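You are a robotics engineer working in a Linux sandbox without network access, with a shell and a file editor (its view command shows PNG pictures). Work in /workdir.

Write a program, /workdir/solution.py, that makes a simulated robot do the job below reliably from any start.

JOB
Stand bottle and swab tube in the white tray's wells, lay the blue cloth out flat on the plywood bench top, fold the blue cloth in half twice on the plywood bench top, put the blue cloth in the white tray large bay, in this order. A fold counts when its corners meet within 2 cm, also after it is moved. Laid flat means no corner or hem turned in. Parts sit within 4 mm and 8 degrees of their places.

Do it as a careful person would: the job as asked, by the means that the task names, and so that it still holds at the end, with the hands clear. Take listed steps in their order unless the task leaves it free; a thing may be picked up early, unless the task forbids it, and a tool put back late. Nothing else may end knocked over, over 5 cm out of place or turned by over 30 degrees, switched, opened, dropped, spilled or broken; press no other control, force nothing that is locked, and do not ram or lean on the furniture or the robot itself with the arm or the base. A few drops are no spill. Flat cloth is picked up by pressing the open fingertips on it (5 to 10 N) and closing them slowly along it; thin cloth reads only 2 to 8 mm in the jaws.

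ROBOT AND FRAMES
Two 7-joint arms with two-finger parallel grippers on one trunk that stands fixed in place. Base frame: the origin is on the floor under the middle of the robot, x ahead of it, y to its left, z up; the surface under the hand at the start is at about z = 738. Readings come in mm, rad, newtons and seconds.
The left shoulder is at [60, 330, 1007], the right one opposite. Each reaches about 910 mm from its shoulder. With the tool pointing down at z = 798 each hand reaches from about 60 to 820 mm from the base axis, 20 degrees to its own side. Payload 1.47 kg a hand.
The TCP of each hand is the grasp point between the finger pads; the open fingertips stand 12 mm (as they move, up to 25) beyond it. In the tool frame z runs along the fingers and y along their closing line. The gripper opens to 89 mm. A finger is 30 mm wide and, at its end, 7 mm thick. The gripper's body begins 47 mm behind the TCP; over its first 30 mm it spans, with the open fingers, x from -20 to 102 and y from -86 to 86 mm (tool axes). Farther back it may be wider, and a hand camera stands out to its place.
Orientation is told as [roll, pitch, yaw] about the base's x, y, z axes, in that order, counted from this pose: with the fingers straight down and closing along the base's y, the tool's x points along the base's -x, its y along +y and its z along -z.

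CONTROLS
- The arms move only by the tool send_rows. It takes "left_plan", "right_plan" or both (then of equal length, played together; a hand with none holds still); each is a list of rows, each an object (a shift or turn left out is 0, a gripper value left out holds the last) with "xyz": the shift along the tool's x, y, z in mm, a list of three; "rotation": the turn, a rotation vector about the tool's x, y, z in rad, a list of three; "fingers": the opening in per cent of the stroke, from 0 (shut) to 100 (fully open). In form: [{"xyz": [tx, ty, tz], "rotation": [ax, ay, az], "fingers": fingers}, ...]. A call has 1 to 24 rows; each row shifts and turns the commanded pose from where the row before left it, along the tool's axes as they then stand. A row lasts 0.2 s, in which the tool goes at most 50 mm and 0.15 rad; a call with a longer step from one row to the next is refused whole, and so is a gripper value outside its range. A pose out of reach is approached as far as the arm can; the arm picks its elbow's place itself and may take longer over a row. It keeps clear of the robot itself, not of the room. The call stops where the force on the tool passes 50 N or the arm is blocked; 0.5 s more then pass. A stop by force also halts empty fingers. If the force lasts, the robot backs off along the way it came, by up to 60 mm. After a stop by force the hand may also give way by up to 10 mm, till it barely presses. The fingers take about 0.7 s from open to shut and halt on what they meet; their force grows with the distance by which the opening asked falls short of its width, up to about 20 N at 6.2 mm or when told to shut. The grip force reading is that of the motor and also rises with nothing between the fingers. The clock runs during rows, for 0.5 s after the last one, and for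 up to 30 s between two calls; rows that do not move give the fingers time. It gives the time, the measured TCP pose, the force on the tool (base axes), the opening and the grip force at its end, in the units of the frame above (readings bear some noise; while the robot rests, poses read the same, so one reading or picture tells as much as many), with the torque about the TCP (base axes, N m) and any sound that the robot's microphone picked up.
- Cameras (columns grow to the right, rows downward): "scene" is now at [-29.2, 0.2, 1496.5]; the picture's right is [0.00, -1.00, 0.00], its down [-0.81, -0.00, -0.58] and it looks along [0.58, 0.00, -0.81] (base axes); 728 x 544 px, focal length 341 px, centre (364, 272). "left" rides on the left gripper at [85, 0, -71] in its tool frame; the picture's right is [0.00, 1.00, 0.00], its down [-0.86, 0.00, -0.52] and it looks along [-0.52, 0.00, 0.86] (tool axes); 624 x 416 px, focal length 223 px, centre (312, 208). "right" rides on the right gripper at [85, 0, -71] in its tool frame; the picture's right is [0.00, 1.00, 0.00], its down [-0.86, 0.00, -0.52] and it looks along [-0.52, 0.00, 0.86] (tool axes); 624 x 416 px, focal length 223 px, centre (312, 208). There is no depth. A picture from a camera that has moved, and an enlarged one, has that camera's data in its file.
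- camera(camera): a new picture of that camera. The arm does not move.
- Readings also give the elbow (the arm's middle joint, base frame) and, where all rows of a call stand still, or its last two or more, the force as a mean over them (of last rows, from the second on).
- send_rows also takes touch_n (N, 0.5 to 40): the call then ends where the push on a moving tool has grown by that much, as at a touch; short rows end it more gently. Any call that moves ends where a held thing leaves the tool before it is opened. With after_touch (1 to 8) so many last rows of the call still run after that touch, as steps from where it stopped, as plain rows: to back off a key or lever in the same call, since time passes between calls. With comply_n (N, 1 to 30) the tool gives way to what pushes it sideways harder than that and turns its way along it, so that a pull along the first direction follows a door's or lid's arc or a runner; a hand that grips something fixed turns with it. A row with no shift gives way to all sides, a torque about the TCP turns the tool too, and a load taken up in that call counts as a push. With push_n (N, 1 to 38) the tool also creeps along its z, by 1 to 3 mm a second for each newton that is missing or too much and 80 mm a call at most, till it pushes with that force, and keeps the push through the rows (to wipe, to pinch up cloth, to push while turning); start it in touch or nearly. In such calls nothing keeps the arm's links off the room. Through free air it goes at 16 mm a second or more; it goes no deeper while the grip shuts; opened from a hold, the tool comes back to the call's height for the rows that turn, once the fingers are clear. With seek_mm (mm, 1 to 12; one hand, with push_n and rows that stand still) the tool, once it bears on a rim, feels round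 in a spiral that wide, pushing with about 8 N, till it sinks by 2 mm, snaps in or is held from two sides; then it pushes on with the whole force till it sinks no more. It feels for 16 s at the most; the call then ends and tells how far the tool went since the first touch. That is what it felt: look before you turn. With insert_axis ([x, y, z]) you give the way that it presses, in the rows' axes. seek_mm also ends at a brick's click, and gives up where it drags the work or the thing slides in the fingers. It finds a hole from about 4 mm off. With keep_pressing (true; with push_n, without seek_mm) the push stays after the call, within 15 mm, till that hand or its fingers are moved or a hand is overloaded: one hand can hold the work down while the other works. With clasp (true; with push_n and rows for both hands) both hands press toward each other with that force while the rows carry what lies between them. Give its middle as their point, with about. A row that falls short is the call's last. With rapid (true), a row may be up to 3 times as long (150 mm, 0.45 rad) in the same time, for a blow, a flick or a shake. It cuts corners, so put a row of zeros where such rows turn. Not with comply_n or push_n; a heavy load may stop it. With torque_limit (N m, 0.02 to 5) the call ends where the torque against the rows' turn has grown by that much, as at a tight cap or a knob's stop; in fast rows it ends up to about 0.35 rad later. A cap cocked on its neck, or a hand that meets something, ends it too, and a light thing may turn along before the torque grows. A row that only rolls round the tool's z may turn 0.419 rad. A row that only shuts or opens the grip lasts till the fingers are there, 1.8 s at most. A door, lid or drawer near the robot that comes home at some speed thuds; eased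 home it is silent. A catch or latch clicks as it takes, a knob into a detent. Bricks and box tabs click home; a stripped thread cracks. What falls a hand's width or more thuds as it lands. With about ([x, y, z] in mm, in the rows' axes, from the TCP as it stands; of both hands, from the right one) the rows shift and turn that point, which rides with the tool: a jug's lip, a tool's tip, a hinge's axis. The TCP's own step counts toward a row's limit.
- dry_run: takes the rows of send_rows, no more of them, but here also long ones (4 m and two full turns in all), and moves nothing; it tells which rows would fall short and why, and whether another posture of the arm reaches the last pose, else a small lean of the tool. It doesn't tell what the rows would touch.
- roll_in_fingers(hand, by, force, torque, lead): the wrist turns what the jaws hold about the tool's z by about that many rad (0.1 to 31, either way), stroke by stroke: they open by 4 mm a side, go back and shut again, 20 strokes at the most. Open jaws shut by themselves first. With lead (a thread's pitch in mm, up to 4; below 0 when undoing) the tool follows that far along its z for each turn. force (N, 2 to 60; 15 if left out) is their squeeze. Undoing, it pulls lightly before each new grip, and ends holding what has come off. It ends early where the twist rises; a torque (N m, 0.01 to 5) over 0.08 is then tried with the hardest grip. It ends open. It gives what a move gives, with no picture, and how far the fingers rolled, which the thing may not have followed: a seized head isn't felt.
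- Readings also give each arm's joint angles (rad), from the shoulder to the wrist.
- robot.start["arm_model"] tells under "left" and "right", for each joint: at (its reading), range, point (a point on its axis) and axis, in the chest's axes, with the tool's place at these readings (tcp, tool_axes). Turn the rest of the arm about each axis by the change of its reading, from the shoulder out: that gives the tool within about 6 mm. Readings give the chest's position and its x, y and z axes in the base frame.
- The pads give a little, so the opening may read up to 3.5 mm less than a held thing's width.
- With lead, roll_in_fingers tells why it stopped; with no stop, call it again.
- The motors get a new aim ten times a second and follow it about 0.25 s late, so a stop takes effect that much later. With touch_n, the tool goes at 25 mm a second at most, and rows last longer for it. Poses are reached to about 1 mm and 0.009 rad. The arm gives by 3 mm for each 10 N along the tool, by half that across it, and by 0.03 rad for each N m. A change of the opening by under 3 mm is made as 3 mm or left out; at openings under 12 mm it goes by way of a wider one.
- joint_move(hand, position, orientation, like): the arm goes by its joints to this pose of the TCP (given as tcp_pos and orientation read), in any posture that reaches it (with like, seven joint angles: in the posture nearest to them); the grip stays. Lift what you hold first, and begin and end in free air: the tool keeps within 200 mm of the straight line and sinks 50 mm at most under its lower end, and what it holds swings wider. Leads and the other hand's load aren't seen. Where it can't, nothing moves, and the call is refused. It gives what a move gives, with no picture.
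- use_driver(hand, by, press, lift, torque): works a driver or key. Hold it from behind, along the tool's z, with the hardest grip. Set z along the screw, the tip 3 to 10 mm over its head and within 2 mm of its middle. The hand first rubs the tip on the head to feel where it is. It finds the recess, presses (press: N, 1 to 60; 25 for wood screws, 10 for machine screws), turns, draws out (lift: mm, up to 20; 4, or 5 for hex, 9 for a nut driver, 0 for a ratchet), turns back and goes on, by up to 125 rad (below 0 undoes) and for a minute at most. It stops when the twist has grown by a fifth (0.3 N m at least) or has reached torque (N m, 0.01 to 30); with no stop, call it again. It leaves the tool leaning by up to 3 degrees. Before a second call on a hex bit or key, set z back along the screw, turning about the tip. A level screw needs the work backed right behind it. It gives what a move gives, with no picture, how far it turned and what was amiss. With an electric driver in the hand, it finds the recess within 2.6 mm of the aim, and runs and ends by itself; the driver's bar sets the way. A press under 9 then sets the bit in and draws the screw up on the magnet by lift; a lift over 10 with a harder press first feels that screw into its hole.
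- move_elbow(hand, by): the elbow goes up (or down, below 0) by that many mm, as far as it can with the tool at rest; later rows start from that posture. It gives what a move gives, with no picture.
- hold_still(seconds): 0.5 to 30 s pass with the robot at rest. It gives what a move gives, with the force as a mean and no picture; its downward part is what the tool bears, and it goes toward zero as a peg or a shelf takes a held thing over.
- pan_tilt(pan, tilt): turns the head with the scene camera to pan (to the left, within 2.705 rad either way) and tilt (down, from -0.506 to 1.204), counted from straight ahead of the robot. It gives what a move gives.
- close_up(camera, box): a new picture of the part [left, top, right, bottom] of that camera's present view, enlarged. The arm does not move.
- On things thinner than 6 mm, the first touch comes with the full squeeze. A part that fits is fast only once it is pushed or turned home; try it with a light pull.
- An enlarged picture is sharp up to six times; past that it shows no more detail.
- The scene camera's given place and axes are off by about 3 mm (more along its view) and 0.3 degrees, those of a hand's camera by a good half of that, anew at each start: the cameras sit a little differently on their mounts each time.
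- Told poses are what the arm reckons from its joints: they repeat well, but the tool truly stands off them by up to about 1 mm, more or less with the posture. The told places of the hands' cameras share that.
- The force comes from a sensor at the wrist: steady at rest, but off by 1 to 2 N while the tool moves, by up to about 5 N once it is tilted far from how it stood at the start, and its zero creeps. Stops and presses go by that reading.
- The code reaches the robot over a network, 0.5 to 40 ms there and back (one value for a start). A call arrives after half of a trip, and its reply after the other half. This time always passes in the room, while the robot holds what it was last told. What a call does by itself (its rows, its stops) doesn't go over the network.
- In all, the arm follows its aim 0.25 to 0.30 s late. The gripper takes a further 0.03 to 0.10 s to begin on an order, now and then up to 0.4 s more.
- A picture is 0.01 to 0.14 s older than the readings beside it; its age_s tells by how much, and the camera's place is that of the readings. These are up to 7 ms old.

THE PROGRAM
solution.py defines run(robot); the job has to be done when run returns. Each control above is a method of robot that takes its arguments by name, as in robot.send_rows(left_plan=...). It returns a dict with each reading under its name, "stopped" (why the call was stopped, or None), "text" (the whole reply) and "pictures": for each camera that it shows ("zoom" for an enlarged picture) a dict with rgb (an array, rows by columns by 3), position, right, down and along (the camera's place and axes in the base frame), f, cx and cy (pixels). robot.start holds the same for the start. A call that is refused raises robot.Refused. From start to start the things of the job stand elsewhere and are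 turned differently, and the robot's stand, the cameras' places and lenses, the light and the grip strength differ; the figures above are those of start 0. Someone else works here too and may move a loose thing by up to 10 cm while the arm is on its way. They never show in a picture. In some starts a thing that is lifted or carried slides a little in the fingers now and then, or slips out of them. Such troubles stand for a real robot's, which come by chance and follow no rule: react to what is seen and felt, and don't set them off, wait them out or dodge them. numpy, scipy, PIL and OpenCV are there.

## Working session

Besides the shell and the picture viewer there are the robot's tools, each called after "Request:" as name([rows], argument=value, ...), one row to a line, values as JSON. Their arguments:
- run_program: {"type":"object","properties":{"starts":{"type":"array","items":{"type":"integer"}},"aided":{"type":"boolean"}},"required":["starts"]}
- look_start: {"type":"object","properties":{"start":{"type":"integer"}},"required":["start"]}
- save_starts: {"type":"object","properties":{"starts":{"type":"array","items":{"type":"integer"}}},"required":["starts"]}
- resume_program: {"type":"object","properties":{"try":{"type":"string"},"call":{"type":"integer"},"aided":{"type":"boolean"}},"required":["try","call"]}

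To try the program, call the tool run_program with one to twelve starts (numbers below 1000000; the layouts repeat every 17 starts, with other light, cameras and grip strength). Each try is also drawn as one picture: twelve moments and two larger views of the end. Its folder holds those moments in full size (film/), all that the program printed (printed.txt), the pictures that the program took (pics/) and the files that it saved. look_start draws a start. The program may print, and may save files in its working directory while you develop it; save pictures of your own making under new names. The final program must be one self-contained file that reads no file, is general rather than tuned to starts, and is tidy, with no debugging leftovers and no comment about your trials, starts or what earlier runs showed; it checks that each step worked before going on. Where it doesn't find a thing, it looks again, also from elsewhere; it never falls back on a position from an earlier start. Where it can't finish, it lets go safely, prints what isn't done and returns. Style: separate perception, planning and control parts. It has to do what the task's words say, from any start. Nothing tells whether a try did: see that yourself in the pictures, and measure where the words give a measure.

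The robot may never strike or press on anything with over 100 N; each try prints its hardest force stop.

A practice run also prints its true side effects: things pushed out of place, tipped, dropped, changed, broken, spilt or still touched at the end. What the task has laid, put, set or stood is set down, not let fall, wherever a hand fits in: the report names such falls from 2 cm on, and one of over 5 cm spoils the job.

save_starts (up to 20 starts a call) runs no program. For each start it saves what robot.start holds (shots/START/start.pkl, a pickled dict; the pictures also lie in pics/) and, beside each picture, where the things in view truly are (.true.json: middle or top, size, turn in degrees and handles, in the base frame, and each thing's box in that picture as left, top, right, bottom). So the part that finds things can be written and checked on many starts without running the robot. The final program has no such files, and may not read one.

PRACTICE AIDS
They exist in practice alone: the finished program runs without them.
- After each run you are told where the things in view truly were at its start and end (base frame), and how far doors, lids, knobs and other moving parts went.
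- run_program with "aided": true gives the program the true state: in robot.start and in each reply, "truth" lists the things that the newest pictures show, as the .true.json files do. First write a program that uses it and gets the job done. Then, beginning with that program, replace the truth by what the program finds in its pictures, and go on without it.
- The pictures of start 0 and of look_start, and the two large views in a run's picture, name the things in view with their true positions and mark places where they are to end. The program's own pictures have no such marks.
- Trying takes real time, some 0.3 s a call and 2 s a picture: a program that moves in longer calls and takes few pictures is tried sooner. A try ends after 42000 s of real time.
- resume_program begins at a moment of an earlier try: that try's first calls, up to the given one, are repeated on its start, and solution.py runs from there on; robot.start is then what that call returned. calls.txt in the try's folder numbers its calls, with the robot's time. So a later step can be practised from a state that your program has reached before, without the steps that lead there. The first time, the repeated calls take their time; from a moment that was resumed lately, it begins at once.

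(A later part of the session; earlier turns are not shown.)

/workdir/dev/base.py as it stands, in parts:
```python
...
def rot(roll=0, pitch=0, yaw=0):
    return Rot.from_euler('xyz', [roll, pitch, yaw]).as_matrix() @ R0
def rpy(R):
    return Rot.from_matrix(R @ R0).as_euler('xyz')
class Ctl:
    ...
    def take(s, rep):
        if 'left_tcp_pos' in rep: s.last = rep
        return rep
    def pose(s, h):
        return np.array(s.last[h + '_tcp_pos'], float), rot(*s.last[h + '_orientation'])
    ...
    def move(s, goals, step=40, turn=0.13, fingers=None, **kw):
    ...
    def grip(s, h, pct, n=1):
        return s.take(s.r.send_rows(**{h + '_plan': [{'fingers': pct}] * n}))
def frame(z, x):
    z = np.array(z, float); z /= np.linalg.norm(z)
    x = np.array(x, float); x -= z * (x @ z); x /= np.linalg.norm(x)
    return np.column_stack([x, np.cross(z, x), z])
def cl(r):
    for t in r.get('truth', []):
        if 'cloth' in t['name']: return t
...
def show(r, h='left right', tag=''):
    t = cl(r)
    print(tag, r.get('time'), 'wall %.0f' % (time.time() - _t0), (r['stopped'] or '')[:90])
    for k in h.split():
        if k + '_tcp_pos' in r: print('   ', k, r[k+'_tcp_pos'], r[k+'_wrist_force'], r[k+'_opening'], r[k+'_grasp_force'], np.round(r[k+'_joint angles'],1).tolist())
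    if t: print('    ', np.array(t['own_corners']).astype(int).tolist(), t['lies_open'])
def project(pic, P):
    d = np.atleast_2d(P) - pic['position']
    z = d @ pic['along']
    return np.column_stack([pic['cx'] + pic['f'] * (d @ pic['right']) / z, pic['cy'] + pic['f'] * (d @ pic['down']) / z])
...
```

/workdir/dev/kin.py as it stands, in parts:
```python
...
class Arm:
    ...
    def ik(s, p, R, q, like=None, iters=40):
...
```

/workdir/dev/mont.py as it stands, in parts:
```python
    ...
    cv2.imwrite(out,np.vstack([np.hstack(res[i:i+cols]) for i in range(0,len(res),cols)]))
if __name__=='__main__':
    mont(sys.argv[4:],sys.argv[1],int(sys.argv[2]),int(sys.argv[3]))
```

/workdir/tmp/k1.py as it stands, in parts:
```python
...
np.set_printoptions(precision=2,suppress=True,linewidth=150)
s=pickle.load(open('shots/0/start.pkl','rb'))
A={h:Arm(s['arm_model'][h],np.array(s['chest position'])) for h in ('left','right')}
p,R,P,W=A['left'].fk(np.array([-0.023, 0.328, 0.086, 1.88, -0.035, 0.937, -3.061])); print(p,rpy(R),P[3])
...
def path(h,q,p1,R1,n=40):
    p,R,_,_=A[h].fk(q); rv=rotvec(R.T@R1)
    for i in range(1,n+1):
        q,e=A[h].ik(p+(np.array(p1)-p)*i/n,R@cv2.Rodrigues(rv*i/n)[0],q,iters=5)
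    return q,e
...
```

```bash
cd /workdir; df -h . | tail -1; python3 - <<'EOF'
import pickle
s=pickle.load(open('shots/0/start.pkl','rb'))
open('dev/model0.py','w').write('MODEL0 = '+repr(s['arm_model'])+'\n')
EOF
cat > dev/base2.py <<'EOF'
import pickle
SIDE = {'left': 1, 'right': -1}
class Ctl2(Ctl):
    def __init__(s, robot):
        super().__init__(robot)
        m = robot.start.get('arm_model', MODEL0)
        s.arm = {h: Arm(m[h], np.array([0, 0, 1006.8])) for h in SIDE}
        if 'left_tcp_pos' not in s.last: s.take(robot.hold_still(seconds=0.5))
        s.k = 0
    def posture(s, h, p, R):
        p = np.array(p, float); w = p - 247 * R[:, 2]
        head = np.arctan2(330 - SIDE[h] * w[1], w[0] - 60)
        like = np.array([head - 0.6, 0.4, 0.6, 1.8, 0, 1.2, 0])
        best = None
        for q5 in (0, 1.3, -1.3):
            for q7 in (-2, 0, 2):
                q0 = like.copy(); q0[4] = q5; q0[6] = q7
                q, e = s.arm[h].ik(p, R, q0, like)
                cost = e * 10 + abs(q[4]) * 0.5 + abs(q[6]) * 0.2 + abs(q[2] - 0.6) + 2 * max(0, -q[5])
                if best is None or cost < best[0]: best = (cost, q, e)
        return best[1], best[2]
    def jump(s, h, p, R):
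        q, e = s.posture(h, p, R)
        if e > 2: print('ik error', e)
        return s.take(s.r.joint_move(hand=h, position=[float(v) for v in p], orientation=rpy(R).tolist(), like=q.tolist()))
    def snap(s, cam, box=None, tag=''):
        r = s.r.camera(camera=cam) if box is None else s.r.close_up(camera=cam, box=[int(v) for v in box])
        pic = r['pictures'][cam if box is None else 'zoom']
        s.k += 1
        d = dict(pic); d['rgb'] = cv2.imencode('.png', pic['rgb'][:, :, ::-1])[1]
        d['truth'] = r.get('truth'); d['state'] = {k: v for k, v in s.last.items() if k not in ('pictures', 'text', 'truth')}
        pickle.dump(d, open('snap%03d_%s%s.pkl' % (s.k, cam, tag), 'wb'))
        s.truth = r.get('truth')
        return pic
    def corners(s):
        return np.array(cl({'truth': s.truth or []})['own_corners'])
EOF
cat > dev/view.py <<'EOF'
import sys, glob, pickle, cv2, numpy as np, os
def load(f):
    d=pickle.load(open(f,'rb')); d['rgb']=cv2.imdecode(d['rgb'],1)[:,:,::-1].copy(); return d
def project(pic, P):
    d = np.atleast_2d(P) - pic['position']; z = d @ pic['along']
    return np.column_stack([pic['cx'] + pic['f'] * (d @ pic['right']) / z, pic['cy'] + pic['f'] * (d @ pic['down']) / z])
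def draw(f):
    d=load(f); im=d['rgb'][:,:,::-1].copy()
    for t in d['truth'] or []:
        if 'own_corners' in t:
            for i,(u,v) in enumerate(project(d,np.array(t['own_corners']))):
                if abs(u)<5000 and abs(v)<5000:
                    cv2.circle(im,(int(u),int(v)),3,(0,0,255),1); cv2.putText(im,str(i),(int(u)+4,int(v)-4),0,0.5,(0,0,255),1)
    return im
def grid(ims,labs,cols,w,out):
    h=int(w*max(i.shape[0]/i.shape[1] for i in ims)); res=[]
    for lab,i in zip(labs,ims):
        s=w/i.shape[1]; j=cv2.resize(i,(w,min(h,int(i.shape[0]*s))),interpolation=cv2.INTER_AREA if s<1 else cv2.INTER_CUBIC)
        k=np.zeros((h,w,3),np.uint8); k[:j.shape[0]]=j
        cv2.putText(k,lab,(3,14),0,0.45,(0,0,0),3); cv2.putText(k,lab,(3,14),0,0.45,(0,255,255),1); res.append(k)
    while len(res)%cols: res.append(res[0]*0)
    cv2.imwrite(out,np.vstack([np.hstack(res[i:i+cols]) for i in range(0,len(res),cols)]))
if __name__=='__main__':
    cols,w=int(sys.argv[1]),int(sys.argv[2])
    fs=sys.argv[3:] or sorted(glob.glob(sorted(glob.glob('runs/*'))[-1]+'/**/snap*.pkl',recursive=True))
    grid([draw(f) for f in fs],[f.split('/')[1][:3]+' '+os.path.basename(f)[4:-4] for f in fs],cols,w,'tmp/a.png')
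EOF
cat > dev/e5.py <<'EOF'
def run(robot):
    c = Ctl2(robot)
    show(c.move({'right': ([420, -280, 1020], frame([0,1,-0.6],[0,0,1])), 'left': ([450, 0, 1180], rot(yaw=0.3))}))
    RR = frame([0,1,-0.6],[0,0,-1])
    show(c.jump('right', [450,-200,990], RR))
    for k in range(6):
        if k: show(c.move({'left': ([450, 0, 1180], rot(yaw=0.3+k*0.6))}), 'left')
        c.snap('right'); print(c.corners())
    c.snap('scene')
EOF
cat dev/base.py dev/kin.py dev/model0.py dev/base2.py dev/e5.py > solution.py
```

```text
/dev/vda        252G  1.5G   80G   2% /
```

Request:
resume_program(try="005_start0", call=29, aided=true)

```text
start 0: the program ran to its end; ended at 58 s after 14 calls; force stops 0; side effects: screen cloth is still touched; picture: runs/007_start0/film.png
truly, at the start (base frame, mm): orange cleaner bottle middle [381.0, -198.0, 757.0], turned -98.0 degrees; green swab tube middle [392.0, -288.0, 751.0], turned -100.0 degrees; blue cloth middle [565.0, -233.0, 760.0], its own corners [[686.0, -295.0, 739.0], [641.0, -213.0, 739.0], [492.0, -171.0, 742.0], [517.0, -290.0, 759.0]], 27% lying open; plywood bench top top [669.0, 214.0, 738.0], turned -89.0 degrees; white tray large bay top [434.0, 308.0, 742.0], turned -89.0 degrees; white cleaning tray middle [471.0, 309.0, 753.0], turned -89.0 degrees
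truly, at the end (base frame, mm): orange cleaner bottle middle [381.0, -198.0, 757.0], turned -98.0 degrees; green swab tube middle [392.0, -288.0, 751.0], turned -100.0 degrees; blue cloth middle [475.0, 3.0, 938.0], its own corners [[400.0, -59.0, 884.0], [548.0, 44.0, 739.0], [411.0, -61.0, 857.0], [447.0, 0.0, 1162.0]], 14% lying open; plywood bench top top [669.0, 214.0, 738.0], turned -89.0 degrees; white tray large bay top [434.0, 308.0, 742.0], turned -89.0 degrees
 46.0 wall 17 
    left [450.2, 0.1, 1180.2] [0.0, -0.4, 0.0] 1.6 19.9 [0.8, 0.2, -0.2, 1.1, 0.0, 1.8, -2.2]
    right [420.5, -279.8, 1019.9] [0.1, -0.3, -0.2] 70.7 0.0 [1.1, -1.0, -1.3, 2.4, 0.1, 1.1, -1.6]
     [[486, 69, 888], [372, -45, 739], [473, 59, 856], [453, 1, 1163]] 0.13
 49.5 wall 30 
    left [450.2, 0.3, 1180.8] [-0.2, -0.2, -0.1] 1.6 19.5 [0.8, 0.2, -0.2, 1.1, 0.0, 1.8, -2.2]
    right [450.3, -200.1, 990.4] [0.0, -0.2, 0.0] 70.7 0.0 [-0.8, -0.1, 0.6, 2.3, 1.1, 1.4, 0.9]
     [[486, 63, 887], [363, -52, 739], [479, 56, 857], [453, 1, 1163]] 0.14
[[ 4.870e+02  6.300e+01  8.870e+02]
 [ 3.630e+02 -5.200e+01  7.390e+02]
 [ 4.790e+02  5.600e+01  8.570e+02]
 [ 4.530e+02  1.000e+00  1.163e+03]]
 51.2 wall 38 
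    left [449.5, 0.4, 1179.3] [-0.1, -0.4, -0.5] 1.6 20.2 [0.9, 0.2, -0.3, 1.1, 0.1, 1.8, -1.6]
     [[442, 75, 886], [411, -100, 739], [438, 66, 856], [452, 3, 1162]] 0.14
[[ 439.   75.  886.]
 [ 413. -100.  739.]
 [ 436.   66.  856.]
 [ 452.    3. 1162.]]
 52.9 wall 46 
    left [449.8, -0.2, 1179.4] [-0.3, -0.2, -0.3] 1.6 20.4 [1.0, 0.2, -0.3, 1.1, 0.1, 1.8, -1.0]
     [[403, 61, 886], [473, -104, 739], [404, 53, 857], [450, 3, 1162]] 0.14
[[ 402.   60.  886.]
 [ 474. -104.  739.]
 [ 403.   53.  857.]
 [ 450.    3. 1162.]]
 54.5 wall 55 
    left [449.8, -0.4, 1180.5] [-0.1, -0.2, -0.1] 1.6 20.1 [1.0, 0.2, -0.4, 1.2, 0.1, 1.8, -0.4]
     [[377, 24, 886], [525, -74, 739], [380, 15, 858], [448, 2, 1163]] 0.14
[[ 377.   23.  886.]
 [ 526.  -73.  739.]
 [ 380.   13.  858.]
 [ 448.    2. 1163.]]
 56.1 wall 64 
    left [450.3, -0.4, 1179.9] [-0.4, -0.2, -0.1] 1.6 20.2 [1.0, 0.2, -0.4, 1.1, 0.1, 1.8, 0.2]
     [[376, -20, 885], [554, -23, 739], [383, -24, 857], [448, 1, 1162]] 0.14
[[ 3.760e+02 -2.200e+01  8.850e+02]
 [ 5.550e+02 -2.100e+01  7.390e+02]
 [ 3.830e+02 -2.600e+01  8.570e+02]
 [ 4.480e+02  1.000e+00  1.163e+03]]
 57.8 wall 72 
    left [450.1, 0.1, 1179.7] [0.3, -0.1, 0.2] 1.6 19.8 [1.0, 0.2, -0.4, 1.1, 0.1, 1.8, 0.8]
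     [[398, -57, 884], [549, 41, 739], [407, -58, 857], [447, 0, 1162]] 0.14
[[ 398.  -58.  884.]
 [ 549.   42.  739.]
 [ 409.  -59.  857.]
 [ 447.    0. 1162.]]
```

```bash
cd /workdir; D=$(ls -d runs/* | tail -1); ls $D; head -12 $D/printed.txt; python3 dev/view.py 3 560
```

```text
calls.txt
film
film.png
pics
printed.txt
snap001_right.pkl
snap002_right.pkl
snap003_right.pkl
snap004_right.pkl
snap005_right.pkl
snap006_right.pkl
snap007_scene.pkl
solution.py
 46.0 wall 17 
    left [450.2, 0.1, 1180.2] [0.0, -0.4, 0.0] 1.6 19.9 [0.8, 0.2, -0.2, 1.1, 0.0, 1.8, -2.2]
    right [420.5, -279.8, 1019.9] [0.1, -0.3, -0.2] 70.7 0.0 [1.1, -1.0, -1.3, 2.4, 0.1, 1.1, -1.6]
     [[486, 69, 888], [372, -45, 739], [473, 59, 856], [453, 1, 1163]] 0.13
 49.5 wall 30 
    left [450.2, 0.3, 1180.8] [-0.2, -0.2, -0.1] 1.6 19.5 [0.8, 0.2, -0.2, 1.1, 0.0, 1.8, -2.2]
    right [450.3, -200.1, 990.4] [0.0, -0.2, 0.0] 70.7 0.0 [-0.8, -0.1, 0.6, 2.3, 1.1, 1.4, 0.9]
     [[486, 63, 887], [363, -52, 739], [479, 56, 857], [453, 1, 1163]] 0.14
[[ 4.870e+02  6.300e+01  8.870e+02]
 [ 3.630e+02 -5.200e+01  7.390e+02]
 [ 4.790e+02  5.600e+01  8.570e+02]
 [ 4.530e+02  1.000e+00  1.163e+03]]
```

View /workdir/tmp/a.png

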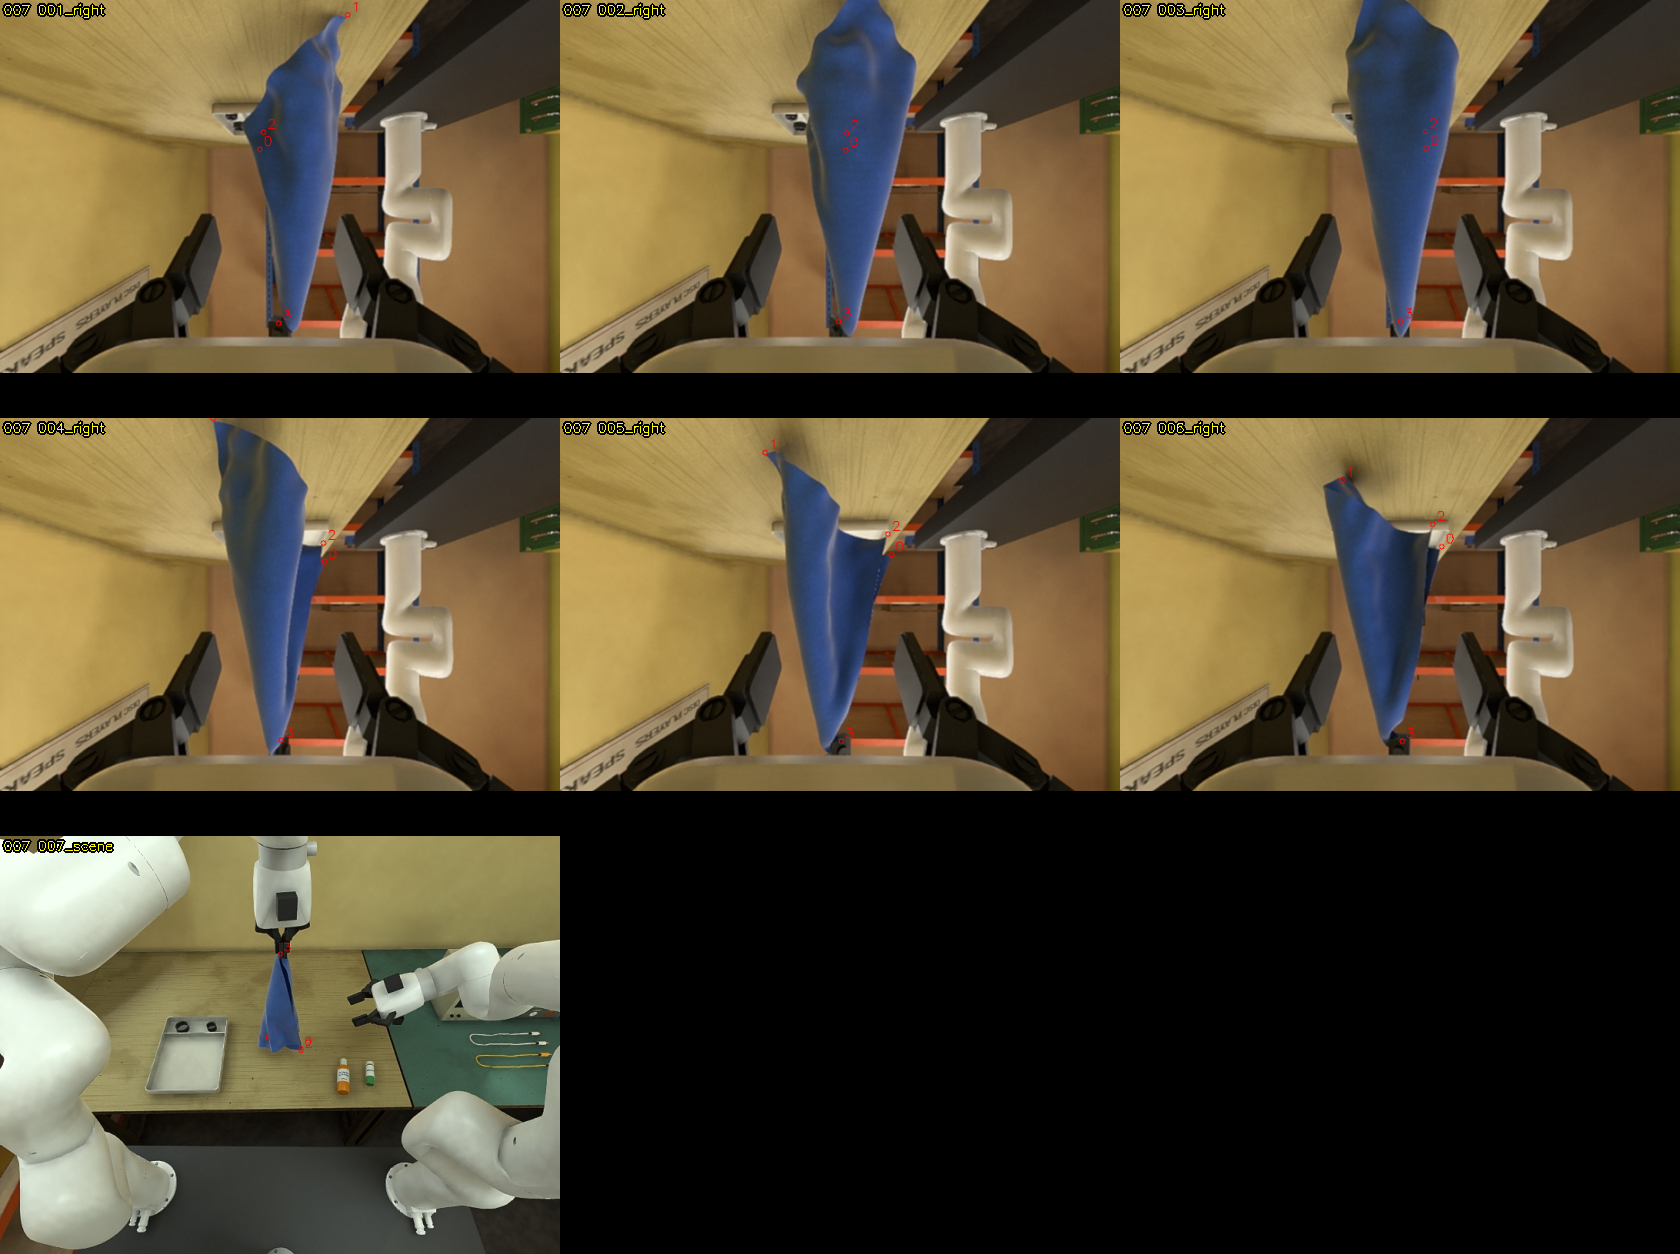

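```bash
cd /workdir; tail -1 runs/007_start0/calls.txt; cat > dev/e6.py <<'EOF'
np.set_printoptions(precision=1, suppress=True)
def run(robot):
    c = Ctl2(robot)
    RR = frame([0,1,-0.6],[0,0,-1])
    show(c.move({'left': ([450, 0, 1180], rot(yaw=3.9)), 'right': ([450,-160,920], RR)}, fingers=None))
    c.snap('right'); B = c.corners()[2]; print(c.corners())
    show(c.move({'right': (B + [0, 8, 6], RR)}, step=20))
    c.snap('right')
    show(c.grip('right', 0))
    c.snap('right')
    show(c.move({'left': ([600, 120, 1100], rot(yaw=4.7)), 'right': ([600,-130,1100], frame([0,.5,-1],[0,-1,0]))}, step=30))
    c.snap('scene')
    show(c.move({'right': ([600,-220,1100], frame([0,.5,-1],[0,-1,0]))}, step=5, touch_n=2.0))
    c.snap('scene')
    pl, Rl = c.pose('left'); pr, Rr = c.pose('right')
    def both(x, z, **kw):
        show(c.move({'left': ([x, pl[1], z], Rl), 'right': ([x, pr[1]+6, z], Rr)}, **kw))
    both(680, 1075, step=30)
    both(400, 790, step=25)
    both(340, 770, step=20)
    c.snap('scene')
    show(c.take(robot.send_rows(left_plan=[{'fingers': 40}], right_plan=[{'fingers': 40}])))
    both(320, 850, step=20)
    show(c.move({'left': ([350, 300, 1000], Rl), 'right': ([350, -320, 1000], Rr)}))
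    c.snap('scene', [250,170,490,350]); print(c.corners(), cl({'truth': c.truth}))
EOF
cat dev/base.py dev/kin.py dev/model0.py dev/base2.py dev/e6.py > solution.py
```

```text
43 57.9 s camera
```

Request:
resume_program(try="007_start0", call=43, aided=true)

```text
start 0: the program ran to its end; ended at 80 s after 18 calls; force stops 0; side effects: none; picture: runs/008_start0/film.png
truly, at the start (base frame, mm): orange cleaner bottle middle [381.0, -198.0, 757.0], turned -98.0 degrees; green swab tube middle [392.0, -288.0, 751.0], turned -100.0 degrees; blue cloth middle [565.0, -233.0, 760.0], its own corners [[686.0, -295.0, 739.0], [641.0, -213.0, 739.0], [492.0, -171.0, 742.0], [517.0, -290.0, 759.0]], 27% lying open; plywood bench top top [669.0, 214.0, 738.0], turned -89.0 degrees; white tray large bay top [434.0, 308.0, 742.0], turned -89.0 degrees; white cleaning tray middle [471.0, 309.0, 753.0], turned -89.0 degrees
truly, at the end (base frame, mm): orange cleaner bottle middle [379.0, -208.0, 757.0], turned -98.0 degrees; green swab tube middle [392.0, -288.0, 751.0], turned -100.0 degrees; blue cloth middle [462.0, 9.0, 742.0], its own corners [[597.0, 195.0, 739.0], [639.0, -139.0, 739.0], [310.0, -158.0, 744.0], [334.0, 122.0, 758.0]], 86% lying open; plywood bench top top [669.0, 214.0, 738.0], turned -89.0 degrees; white tray large bay top [434.0, 308.0, 742.0], turned -89.0 degrees; white cleaning tray middle [471.0, 309.0, 753.0], turned -89.0 degrees
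ll 113 stopped in row 10 (right hand): the force on the tool changed by as much as was asked; the
    left [600.3, 118.8, 1100.5] [0.1, -1.1, 0.1] 1.6 19.7 [0.8, 0.5, -0.7, 1.1, 0.3, 1.6, 1.8]
    right [601.1, -169.1, 1099.0] [0.0, 1.3, -0.3] 1.6 20.0 [-0.4, 0.3, 0.6, 1.5, 0.3, 1.4, 1.7]
     [[523, 148, 798], [625, -155, 791], [601, -166, 1102], [600, 116, 1083]] 0.14
 69.6 wall 119 
    left [666.4, 120.1, 1077.8] [0.2, -0.7, -0.4] 1.6 19.3 [0.4, 0.9, -0.6, 0.3, 0.5, 1.9, 1.8]
    right [680.0, -162.9, 1075.6] [0.1, 0.4, -0.2] 1.6 20.2 [-0.2, 0.6, 0.6, 1.0, 0.1, 1.4, 1.8]
     [[667, 172, 769], [717, -148, 769], [680, -162, 1078], [666, 117, 1061]] 0.11
 73.5 wall 134 
    left [399.0, 120.1, 790.6] [0.1, -1.0, 0.1] 1.6 19.4 [1.3, 0.1, -0.7, 2.5, 0.2, 0.5, 2.0]
    right [399.2, -162.9, 788.7] [0.0, 0.4, -0.2] 1.6 20.3 [-0.4, 0.1, 0.7, 2.6, 0.9, 0.5, 1.0]
     [[639, 177, 739], [668, -156, 739], [399, -163, 791], [399, 117, 773]] 0.76
 75.0 wall 140 
    left [340.6, 118.5, 769.8] [0.5, -1.1, 1.3] 1.6 20.1 [1.3, 0.1, -0.7, 2.7, 0.1, 0.4, 2.1]
    right [340.4, -163.4, 770.6] [0.2, 0.6, -0.3] 1.6 20.2 [-0.3, -0.0, 0.8, 2.8, 1.2, 0.5, 0.9]
     [[597, 195, 739], [639, -139, 739], [340, -163, 773], [340, 116, 752]] 0.82
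 76.4 wall 145 
    left [340.4, 118.7, 769.8] [0.0, -0.2, 0.0] 35.5 0.0 [1.3, 0.1, -0.7, 2.7, 0.1, 0.4, 2.1]
    right [340.4, -163.5, 770.4] [0.0, 0.2, 0.0] 35.5 0.2 [-0.3, -0.0, 0.8, 2.8, 1.2, 0.5, 0.9]
     [[597, 195, 739], [639, -139, 739], [323, -147, 770], [340, 123, 764]] 0.86
 78.0 wall 148 
    left [319.9, 119.3, 850.4] [0.0, -0.6, 0.5] 35.5 0.0 [1.3, -0.3, -0.7, 2.7, -0.3, 0.7, 2.5]
    right [319.4, -163.3, 849.5] [0.0, 0.0, -0.1] 35.5 0.1 [-0.3, -0.6, 0.7, 2.9, 1.1, 0.9, 1.1]
     [[597, 195, 739], [639, -139, 739], [310, -158, 744], [334, 122, 758]] 0.86
 79.8 wall 150 
    left [347.9, 300.0, 999.4] [0.3, -0.4, 0.0] 35.5 0.1 [1.0, -0.9, -0.7, 2.5, -0.5, 1.4, 2.2]
    right [350.2, -320.5, 1000.2] [0.4, 0.0, -0.1] 35.5 0.0 [-0.6, -0.6, 0.2, 2.5, 0.6, 1.5, 1.0]
     [[597, 195, 739], [639, -139, 739], [310, -158, 744], [334, 122, 758]] 0.86
[[ 597.  195.  739.]
 [ 639. -139.  739.]
 [ 310. -158.  744.]
 [ 334.  122.  758.]] {'name': 'blue cloth', 'centre': [462.0, 9.0, 742.0], 'corners': [[344.0, 143.0, 753.0], [310.0, -158.0, 744.0], [639.0, -139.0, 739.0], [597.0, 195.0, 739.0]], 'top_z': 770.0, 'own_corners': [[597.0, 195.0, 739.0], [639.0, -139.0, 739.0], [310.0, -158.0, 744.0], [334.0, 122.0, 758.0]], 'lies_open': 0.86}
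```

```bash
cd /workdir; D=$(ls -d runs/* | tail -1); head -24 $D/printed.txt; python3 dev/view.py 4 450
```

```text
 59.5 wall 74 
    left [450.2, 0.5, 1180.6] [-0.1, -0.5, -0.3] 1.6 19.9 [1.1, 0.3, -0.6, 1.1, 0.1, 1.8, 1.4]
    right [450.3, -159.8, 920.2] [0.3, 0.0, 0.2] 70.7 0.0 [-0.7, 0.0, 0.6, 2.4, 1.2, 1.2, 0.8]
     [[438, -76, 885], [506, 90, 739], [444, -72, 858], [449, -1, 1163]] 0.14
[[ 440.  -76.  884.]
 [ 505.   91.  739.]
 [ 446.  -72.  858.]
 [ 448.   -1. 1163.]]
 61.4 wall 81 
    left [449.6, 0.5, 1180.4] [-0.1, -0.2, -0.2] 1.6 20.2 [1.1, 0.2, -0.6, 1.1, 0.1, 1.8, 1.4]
    right [446.0, -63.1, 864.5] [-0.2, 0.0, 0.0] 70.7 0.1 [-0.5, 0.2, 0.8, 2.4, 1.4, 0.8, 0.7]
     [[438, -76, 884], [505, 91, 739], [447, -72, 857], [448, -1, 1163]] 0.14
 62.8 wall 87 
    left [449.7, 0.4, 1180.4] [-0.1, -0.3, -0.3] 1.6 20.0 [1.1, 0.2, -0.6, 1.1, 0.1, 1.8, 1.4]
    right [445.8, -63.4, 864.4] [-0.1, 0.0, -0.1] 1.6 20.2 [-0.5, 0.2, 0.8, 2.4, 1.4, 0.8, 0.7]
     [[445, -75, 884], [505, 91, 739], [446, -71, 858], [448, -1, 1163]] 0.14
 65.5 wall 102 
    left [600.6, 120.1, 1100.2] [0.1, -0.3, -0.2] 1.6 19.9 [0.8, 0.5, -0.7, 1.1, 0.3, 1.6, 1.8]
    right [600.9, -130.5, 1099.6] [0.1, 0.2, -0.3] 1.6 19.7 [-0.4, 0.3, 0.7, 1.4, 0.3, 1.3, 1.8]
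     [[601, -128, 1122], [610, -110, 843], [601, -140, 1098], [601, 118, 1083]] 0.16
stopped stopped in row 10 (right hand): the force on the tool changed by as much as was asked; the commanded pose now lies on the row's line, as far along as the tool got
 68.2 wall 113 stopped in row 10 (right hand): the force on the tool changed by as much as was asked; the
    left [600.3, 118.8, 1100.5] [0.1, -1.1, 0.1] 1.6 19.7 [0.8, 0.5, -0.7, 1.1, 0.3, 1.6, 1.8]
    right [601.1, -169.1, 1099.0] [0.0, 1.3, -0.3] 1.6 20.0 [-0.4, 0.3, 0.6, 1.5, 0.3, 1.4, 1.7]
```

View /workdir/tmp/a.png

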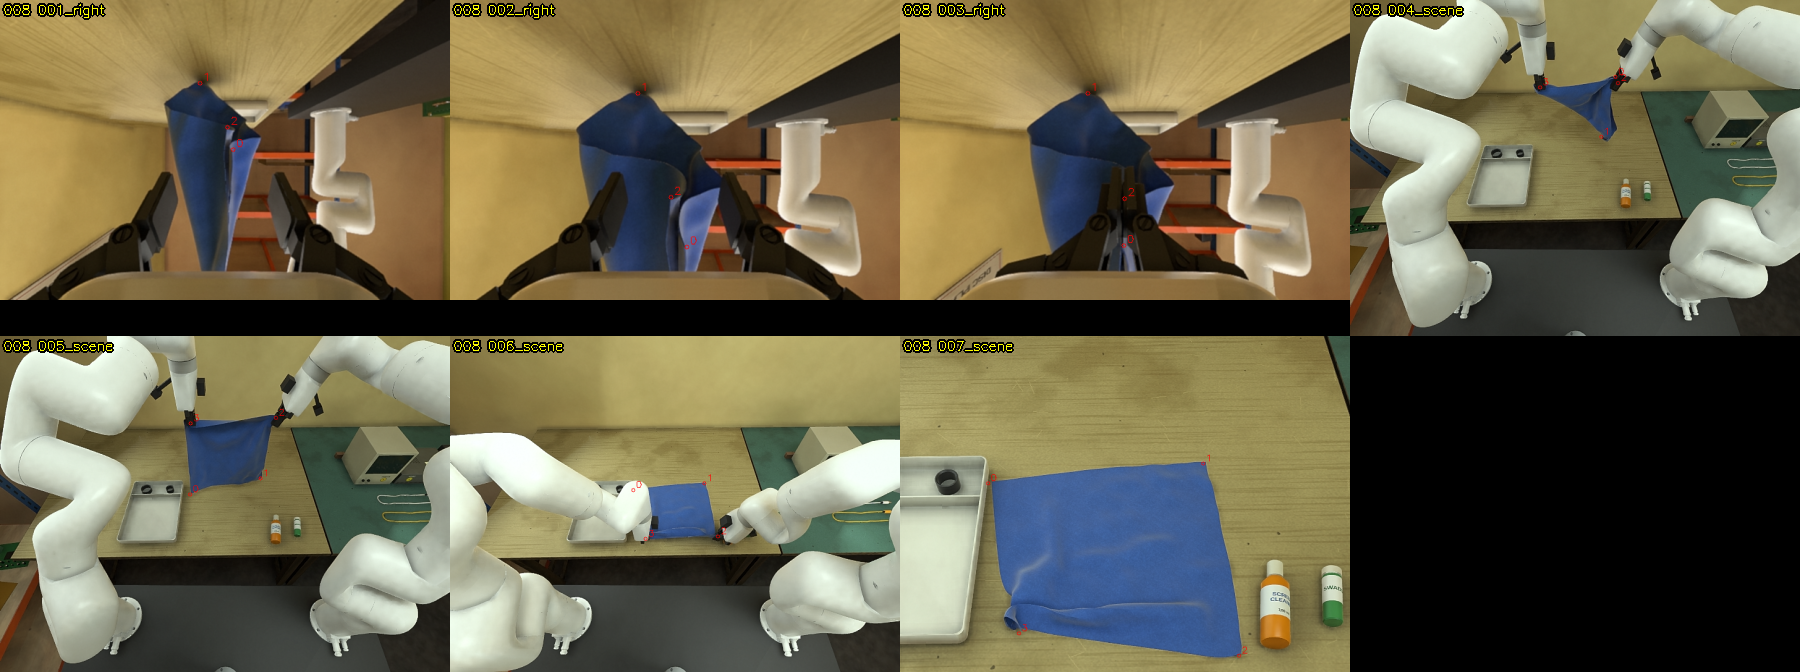

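```bash
cd /workdir; tail -1 runs/008_start0/calls.txt; cat > dev/e7.py <<'EOF'
np.set_printoptions(precision=1, suppress=True)
def run(robot):
    c = Ctl2(robot)
    show(c.move({'left': ([380, 150, 860], rot(yaw=4.7-1.5))}))
    c.snap('left', [200,40,424,200])
    show(c.jump('right', [600,-280,800], rot(yaw=-np.pi/2)), 'right')
    for f in (100, 70, 45, 22, 0):
        c.move({'right': ([600,-280,770], rot(yaw=-np.pi/2))}, fingers=f)
        show(c.move({'right': ([600,-280,740], rot(yaw=-np.pi/2))}, step=3, touch_n=3), 'right')
    c.snap('scene'); C = c.corners()
    RL = rot(yaw=np.pi/2); RR = rot(yaw=-np.pi/4)
    PL = C[0] + [-22,-24,0]; PR = C[1] + [-24, 22, 0]
    show(c.jump('left', PL + [0,0,90], RL), 'left')
    show(c.move({'left': (PL + [0,0,35], RL), 'right': (PR + [0,0,35], RR)}, fingers=40))
    show(c.move({'left': (PL + [0,0,15], RL), 'right': (PR + [0,0,15], RR)}, step=3, touch_n=3))
    c.snap('left', [212,170,412,320]); c.snap('right', [212,170,412,320])
    rows = [{'xyz': [0,0,0.01]}]*3 + [{'xyz': [0,0,0.01], 'fingers': f} for f in np.linspace(36,0,10)] + [{'xyz': [0,0,0.01]}]*3
    show(c.take(robot.send_rows(left_plan=rows, right_plan=rows, push_n=7)))
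    c.snap('left', [212,170,412,320]); c.snap('right', [212,170,412,320])
    show(c.move({'left': (PL + [-10,0,80], RL), 'right': (PR + [-10,0,80], RR)}, step=15))
    c.snap('left'); c.snap('right'); c.snap('scene', [250,170,490,350])
EOF
cat dev/base.py dev/kin.py dev/model0.py dev/base2.py dev/e7.py > solution.py
```

```text
61 79.8 s close_up
```

Request:
resume_program(try="008_start0", call=61, aided=true)

```text
start 0: the program ran to its end; ended at 118 s after 26 calls; force stops 0; side effects: screen cloth is still touched; picture: runs/009_start0/film.png
truly, at the start (base frame, mm): orange cleaner bottle middle [381.0, -198.0, 757.0], turned -98.0 degrees; green swab tube middle [392.0, -288.0, 751.0], turned -100.0 degrees; blue cloth middle [565.0, -233.0, 760.0], its own corners [[686.0, -295.0, 739.0], [641.0, -213.0, 739.0], [492.0, -171.0, 742.0], [517.0, -290.0, 759.0]], 27% lying open; plywood bench top top [669.0, 214.0, 738.0], turned -89.0 degrees; white tray large bay top [434.0, 308.0, 742.0], turned -89.0 degrees; white cleaning tray middle [471.0, 309.0, 753.0], turned -89.0 degrees
truly, at the end (base frame, mm): orange cleaner bottle middle [379.0, -208.0, 757.0], turned -98.0 degrees; green swab tube middle [392.0, -288.0, 751.0], turned -100.0 degrees; blue cloth middle [469.0, 14.0, 746.0], its own corners [[564.0, 197.0, 789.0], [657.0, -115.0, 739.0], [329.0, -167.0, 744.0], [321.0, 123.0, 739.0]], 86% lying open; plywood bench top top [669.0, 214.0, 738.0], turned -89.0 degrees; white tray large bay top [434.0, 308.0, 742.0], turned -89.0 degrees; white cleaning tray middle [471.0, 309.0, 753.0], turned -89.0 degrees
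t hand): the force on the tool changed by as much as was asked; the commanded pose now lies on the row's line, as far along as the tool got
 98.0 wall 93 stopped in row 4 (right hand): the force on the tool changed by as much as was asked; the 
    right [600.2, -279.4, 764.2] [0.2, 0.0, 0.2] 19.8 0.0 [-0.4, 0.6, 0.5, 1.9, -0.5, 0.7, -1.2]
     [[597, 195, 739], [639, -139, 739], [310, -158, 744], [334, 122, 758]] 0.86
stopped stopped in row 4 (right hand): the force on the tool changed by as much as was asked; the commanded pose now lies on the row's line, as far along as the tool got
 100.2 wall 94 stopped in row 4 (right hand): the force on the tool changed by as much as was asked; the 
    right [600.3, -280.0, 763.3] [-0.1, 0.2, 0.5] 0.0 16.8 [-0.4, 0.6, 0.5, 1.9, -0.5, 0.7, -1.2]
     [[597, 195, 739], [639, -139, 739], [310, -158, 744], [334, 122, 758]] 0.86
 103.4 wall 97 
    left [575.5, 171.3, 828.9] [-0.3, -0.5, 0.3] 35.5 0.0 [-0.3, 0.5, 0.6, 1.9, -0.4, 0.9, -1.0]
     [[597, 195, 739], [639, -139, 739], [310, -158, 744], [334, 122, 758]] 0.86
 105.4 wall 99 
    left [574.6, 170.7, 774.3] [-0.1, -0.5, 0.2] 35.5 0.0 [-0.2, 0.6, 0.5, 1.9, -0.4, 0.7, -1.0]
    right [615.1, -117.5, 773.0] [0.2, 0.0, -0.1] 35.8 0.1 [-0.2, 0.8, 0.7, 1.7, -0.6, 0.9, -1.6]
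     [[597, 195, 739], [639, -139, 739], [310, -158, 744], [333, 122, 758]] 0.86
stopped stopped in row 5 (right hand): the force on the tool changed by as much as was asked; the commanded pose now lies on the row's line, as far along as the tool got
 107.0 wall 102 stopped in row 5 (right hand): the force on the tool changed by as much as was asked; the 
    left [575.1, 170.9, 764.4] [0.2, -0.6, 1.0] 35.5 0.4 [-0.2, 0.6, 0.5, 1.9, -0.5, 0.7, -1.0]
    right [614.8, -116.5, 764.8] [-0.1, 0.1, 0.8] 35.8 0.4 [-0.2, 0.8, 0.7, 1.7, -0.6, 0.9, -1.6]
     [[596, 195, 739], [640, -138, 739], [310, -158, 744], [333, 122, 758]] 0.86
 116.2 wall 129 
    left [576.3, 169.9, 764.3] [1.1, -2.3, 5.7] 1.9 19.7 [-0.2, 0.6, 0.5, 1.9, -0.5, 0.7, -1.0]
    right [615.1, -115.5, 764.5] [-1.1, 0.3, 7.0] 0.0 16.2 [-0.2, 0.8, 0.7, 1.7, -0.6, 0.9, -1.6]
     [[577, 195, 739], [647, -132, 739], [327, -167, 744], [321, 123, 739]] 0.85
 117.7 wall 135 
    left [563.5, 171.5, 814.1] [-0.2, -0.4, 0.0] 1.9 20.2 [-0.2, 0.5, 0.6, 2.0, -0.4, 0.8, -1.0]
    right [604.0, -118.3, 814.8] [0.0, 0.5, 0.4] 0.0 16.1 [-0.2, 0.7, 0.7, 1.7, -0.5, 0.9, -1.6]
     [[563, 197, 789], [657, -115, 739], [329, -167, 744], [321, 123, 739]] 0.85
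```

```bash
cd /workdir; D=$(ls -d runs/* | tail -1); grep -A1 'stopped in' $D/printed.txt | grep right.\\[ | head -5; python3 dev/view.py 4 450
```

```text
    right [600.6, -280.6, 751.3] [0.0, -0.2, 1.0] 89.0 0.0 [-0.4, 0.6, 0.5, 1.9, -0.5, 0.7, -1.2]
    right [599.7, -279.3, 759.6] [0.3, 0.3, 0.6] 62.1 0.2 [-0.4, 0.6, 0.5, 1.9, -0.5, 0.7, -1.2]
    right [600.4, -280.2, 763.0] [0.0, 0.0, 0.1] 40.0 0.1 [-0.4, 0.6, 0.5, 1.9, -0.5, 0.7, -1.2]
    right [600.2, -279.4, 764.2] [0.2, 0.0, 0.2] 19.8 0.0 [-0.4, 0.6, 0.5, 1.9, -0.5, 0.7, -1.2]
    right [600.3, -280.0, 763.3] [-0.1, 0.2, 0.5] 0.0 16.8 [-0.4, 0.6, 0.5, 1.9, -0.5, 0.7, -1.2]
```

View /workdir/tmp/a.png

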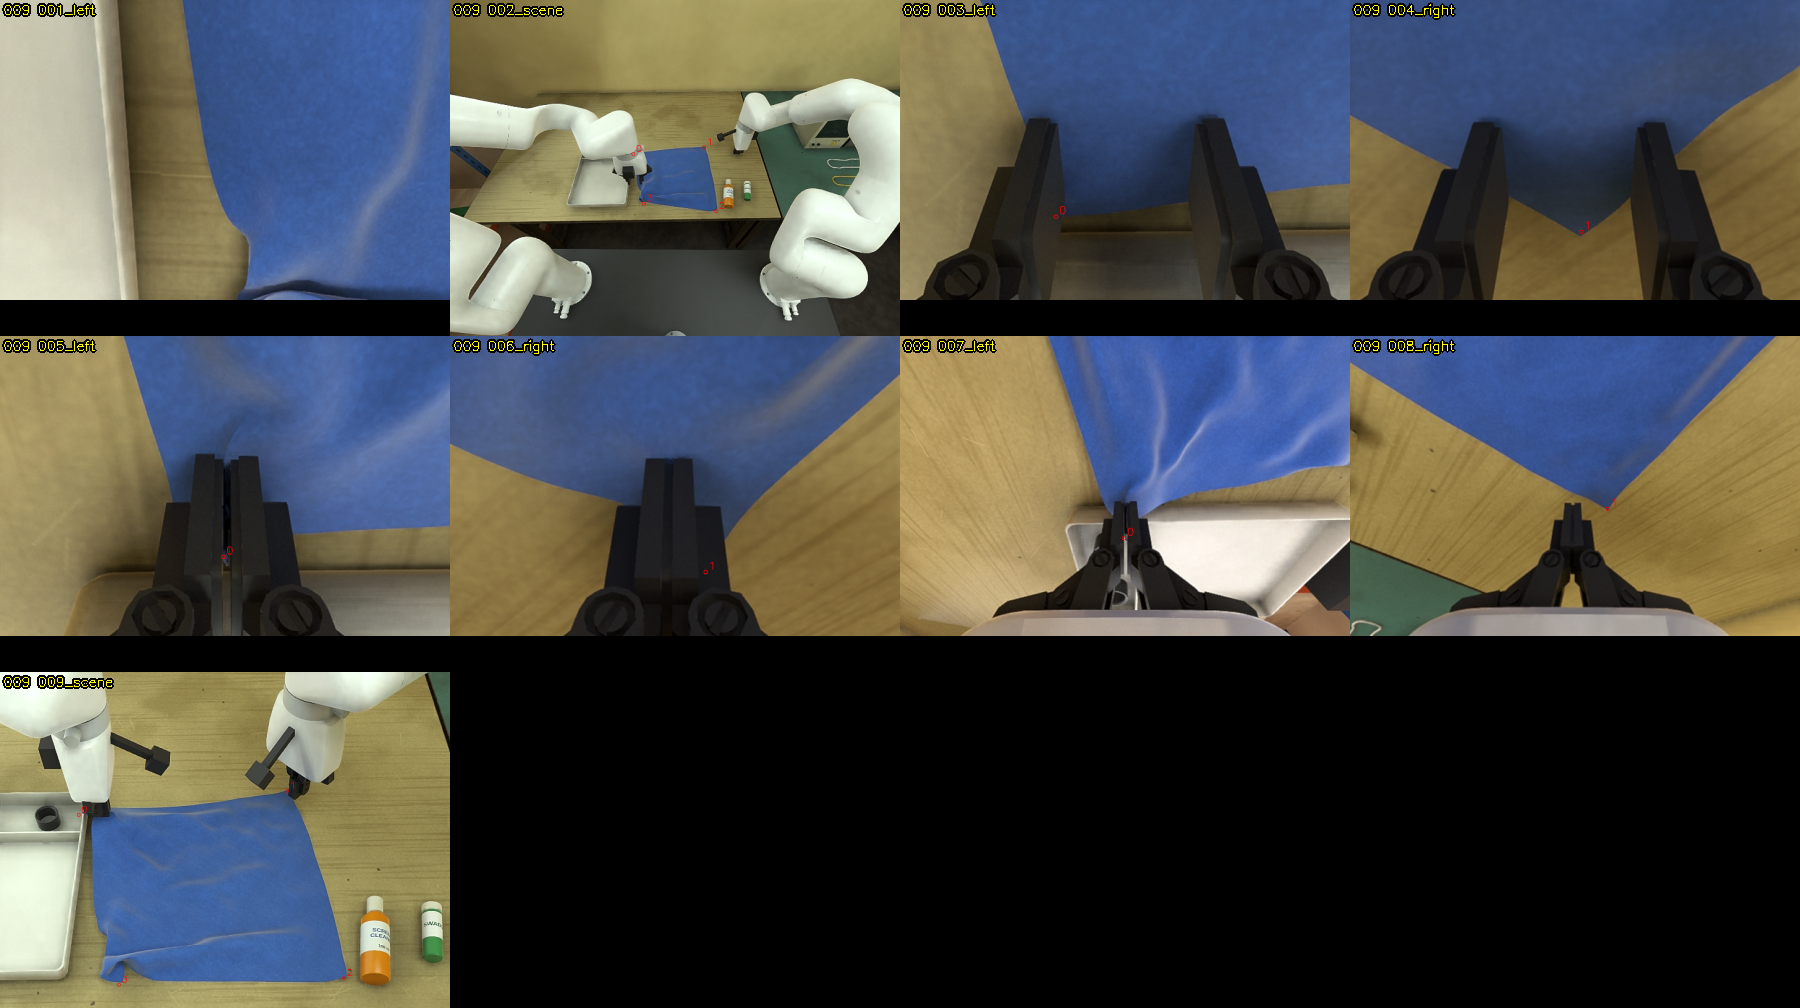

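```bash
cd /workdir; cat >> dev/base2.py <<'EOF'
np.set_printoptions(precision=1, suppress=True, linewidth=150)
def tip(w): return float(np.interp(w, [0, 20, 40, 62, 89], [25.3, 26, 24.7, 21.2, 12.8]))
def unit(v):
    v = np.array(v, float); return v / np.linalg.norm(v)
def flat(v): return unit([v[0], v[1], 0])
def down_tool(close_dir, cam_hint):
    x = np.cross([0, 0, 1], close_dir)
    return frame([0, 0, -1], x if x @ np.array(cam_hint) > 0 else -x)
EOF
cat > dev/e8.py <<'EOF'
def run(robot):
    c = Ctl2(robot); Z = 738.0
    c.jump('right', [600,-200,860], rot(yaw=-np.pi/2)); c.jump('left', [560,170,860], rot(yaw=np.pi/2))
    tests = [('edge', 50, 22, 'push1'), ('edge', 50, 22, 'pos'), ('diag', 50, 38, 'pos'), ('edge', 40, 12, 'pos'), ('side', 50, 22, 'pos'), ('edge', 60, 33, 'pos'), ('edge', 40, 20, 'push1')]
    for kind, w, d, mode in tests:
        c.snap('scene', [250,170,490,350]); C = c.corners()
        G = {}
        for h, i, j, k in (('left', 0, 1, 3), ('right', 1, 0, 2)):
            e = flat(C[j] - C[i]); n = np.cross([0,0,1], e); n *= -np.sign(n[0])
            if kind == 'edge': P = C[i] + e * 22 + n * d; u = n
            if kind == 'side': P = C[i] + e * d + n * 22; u = e
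            if kind == 'diag': u = unit(e + n); P = C[i] + u * d
            P[2] = Z + 1.5 + tip(w)
            G[h] = (P, down_tool(u, e - n * 0.1 if kind != 'side' else n))
        t0 = c.last['time']
        c.move({h: (P + [0,0,8], R) for h, (P, R) in G.items()}, fingers=w / 0.89)
        if mode == 'push1':
            c.move({h: (P, R) for h, (P, R) in G.items()})
            t1 = c.last['time']
            rows = [{}, {}, {'fingers': 0}]
            r = c.take(robot.send_rows(left_plan=rows, right_plan=rows, push_n=7))
        else:
            r = c.move({h: (P - [0,0,2.2], R) for h, (P, R) in G.items()}, step=5)
            print('pressed', r['left_wrist_force'], r['right_wrist_force'])
            t1 = c.last['time']
            ws = list(np.linspace(w, 13, int((w - 13) / 5) + 1)) + [0]
            rows = [{'xyz': [0, 0, tip(a) - tip(b) + 0.01], 'fingers': b / 0.89} for a, b in zip(ws, ws[1:])]
            r = c.take(robot.send_rows(left_plan=rows, right_plan=rows))
        print(kind, w, d, mode, 'close time %.1f' % (r['time'] - t1), r['left_wrist_force'], r['right_wrist_force'], r['left_opening'], r['right_opening'])
        r = c.move({h: (P + [0,0,35], R) for h, (P, R) in G.items()}, step=15)
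        c.snap('scene', [250,170,490,350]); C2 = c.corners()
        print('   lifted', r['left_opening'], r['right_opening'], r['left_grasp_force'], r['right_grasp_force'], C2[0] - r['left_tcp_pos'], C2[1] - r['right_tcp_pos'], 'wall %.0f' % (time.time() - _t0))
        c.move({h: (P + [0,0,4], R) for h, (P, R) in G.items()}, step=15)
        rows = [{'fingers': 60}]
        c.take(robot.send_rows(left_plan=rows, right_plan=rows))
        c.move({h: (P + [0,0,50], R) for h, (P, R) in G.items()})
    c.snap('scene', [250,170,490,350]); print(c.corners())
EOF
cat > dev/mk.sh <<'EOF'
cat dev/base.py dev/kin.py dev/model0.py dev/base2.py dev/$1.py > solution.py; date
EOF
sh dev/mk.sh e8
```

```text
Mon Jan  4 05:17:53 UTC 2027
```

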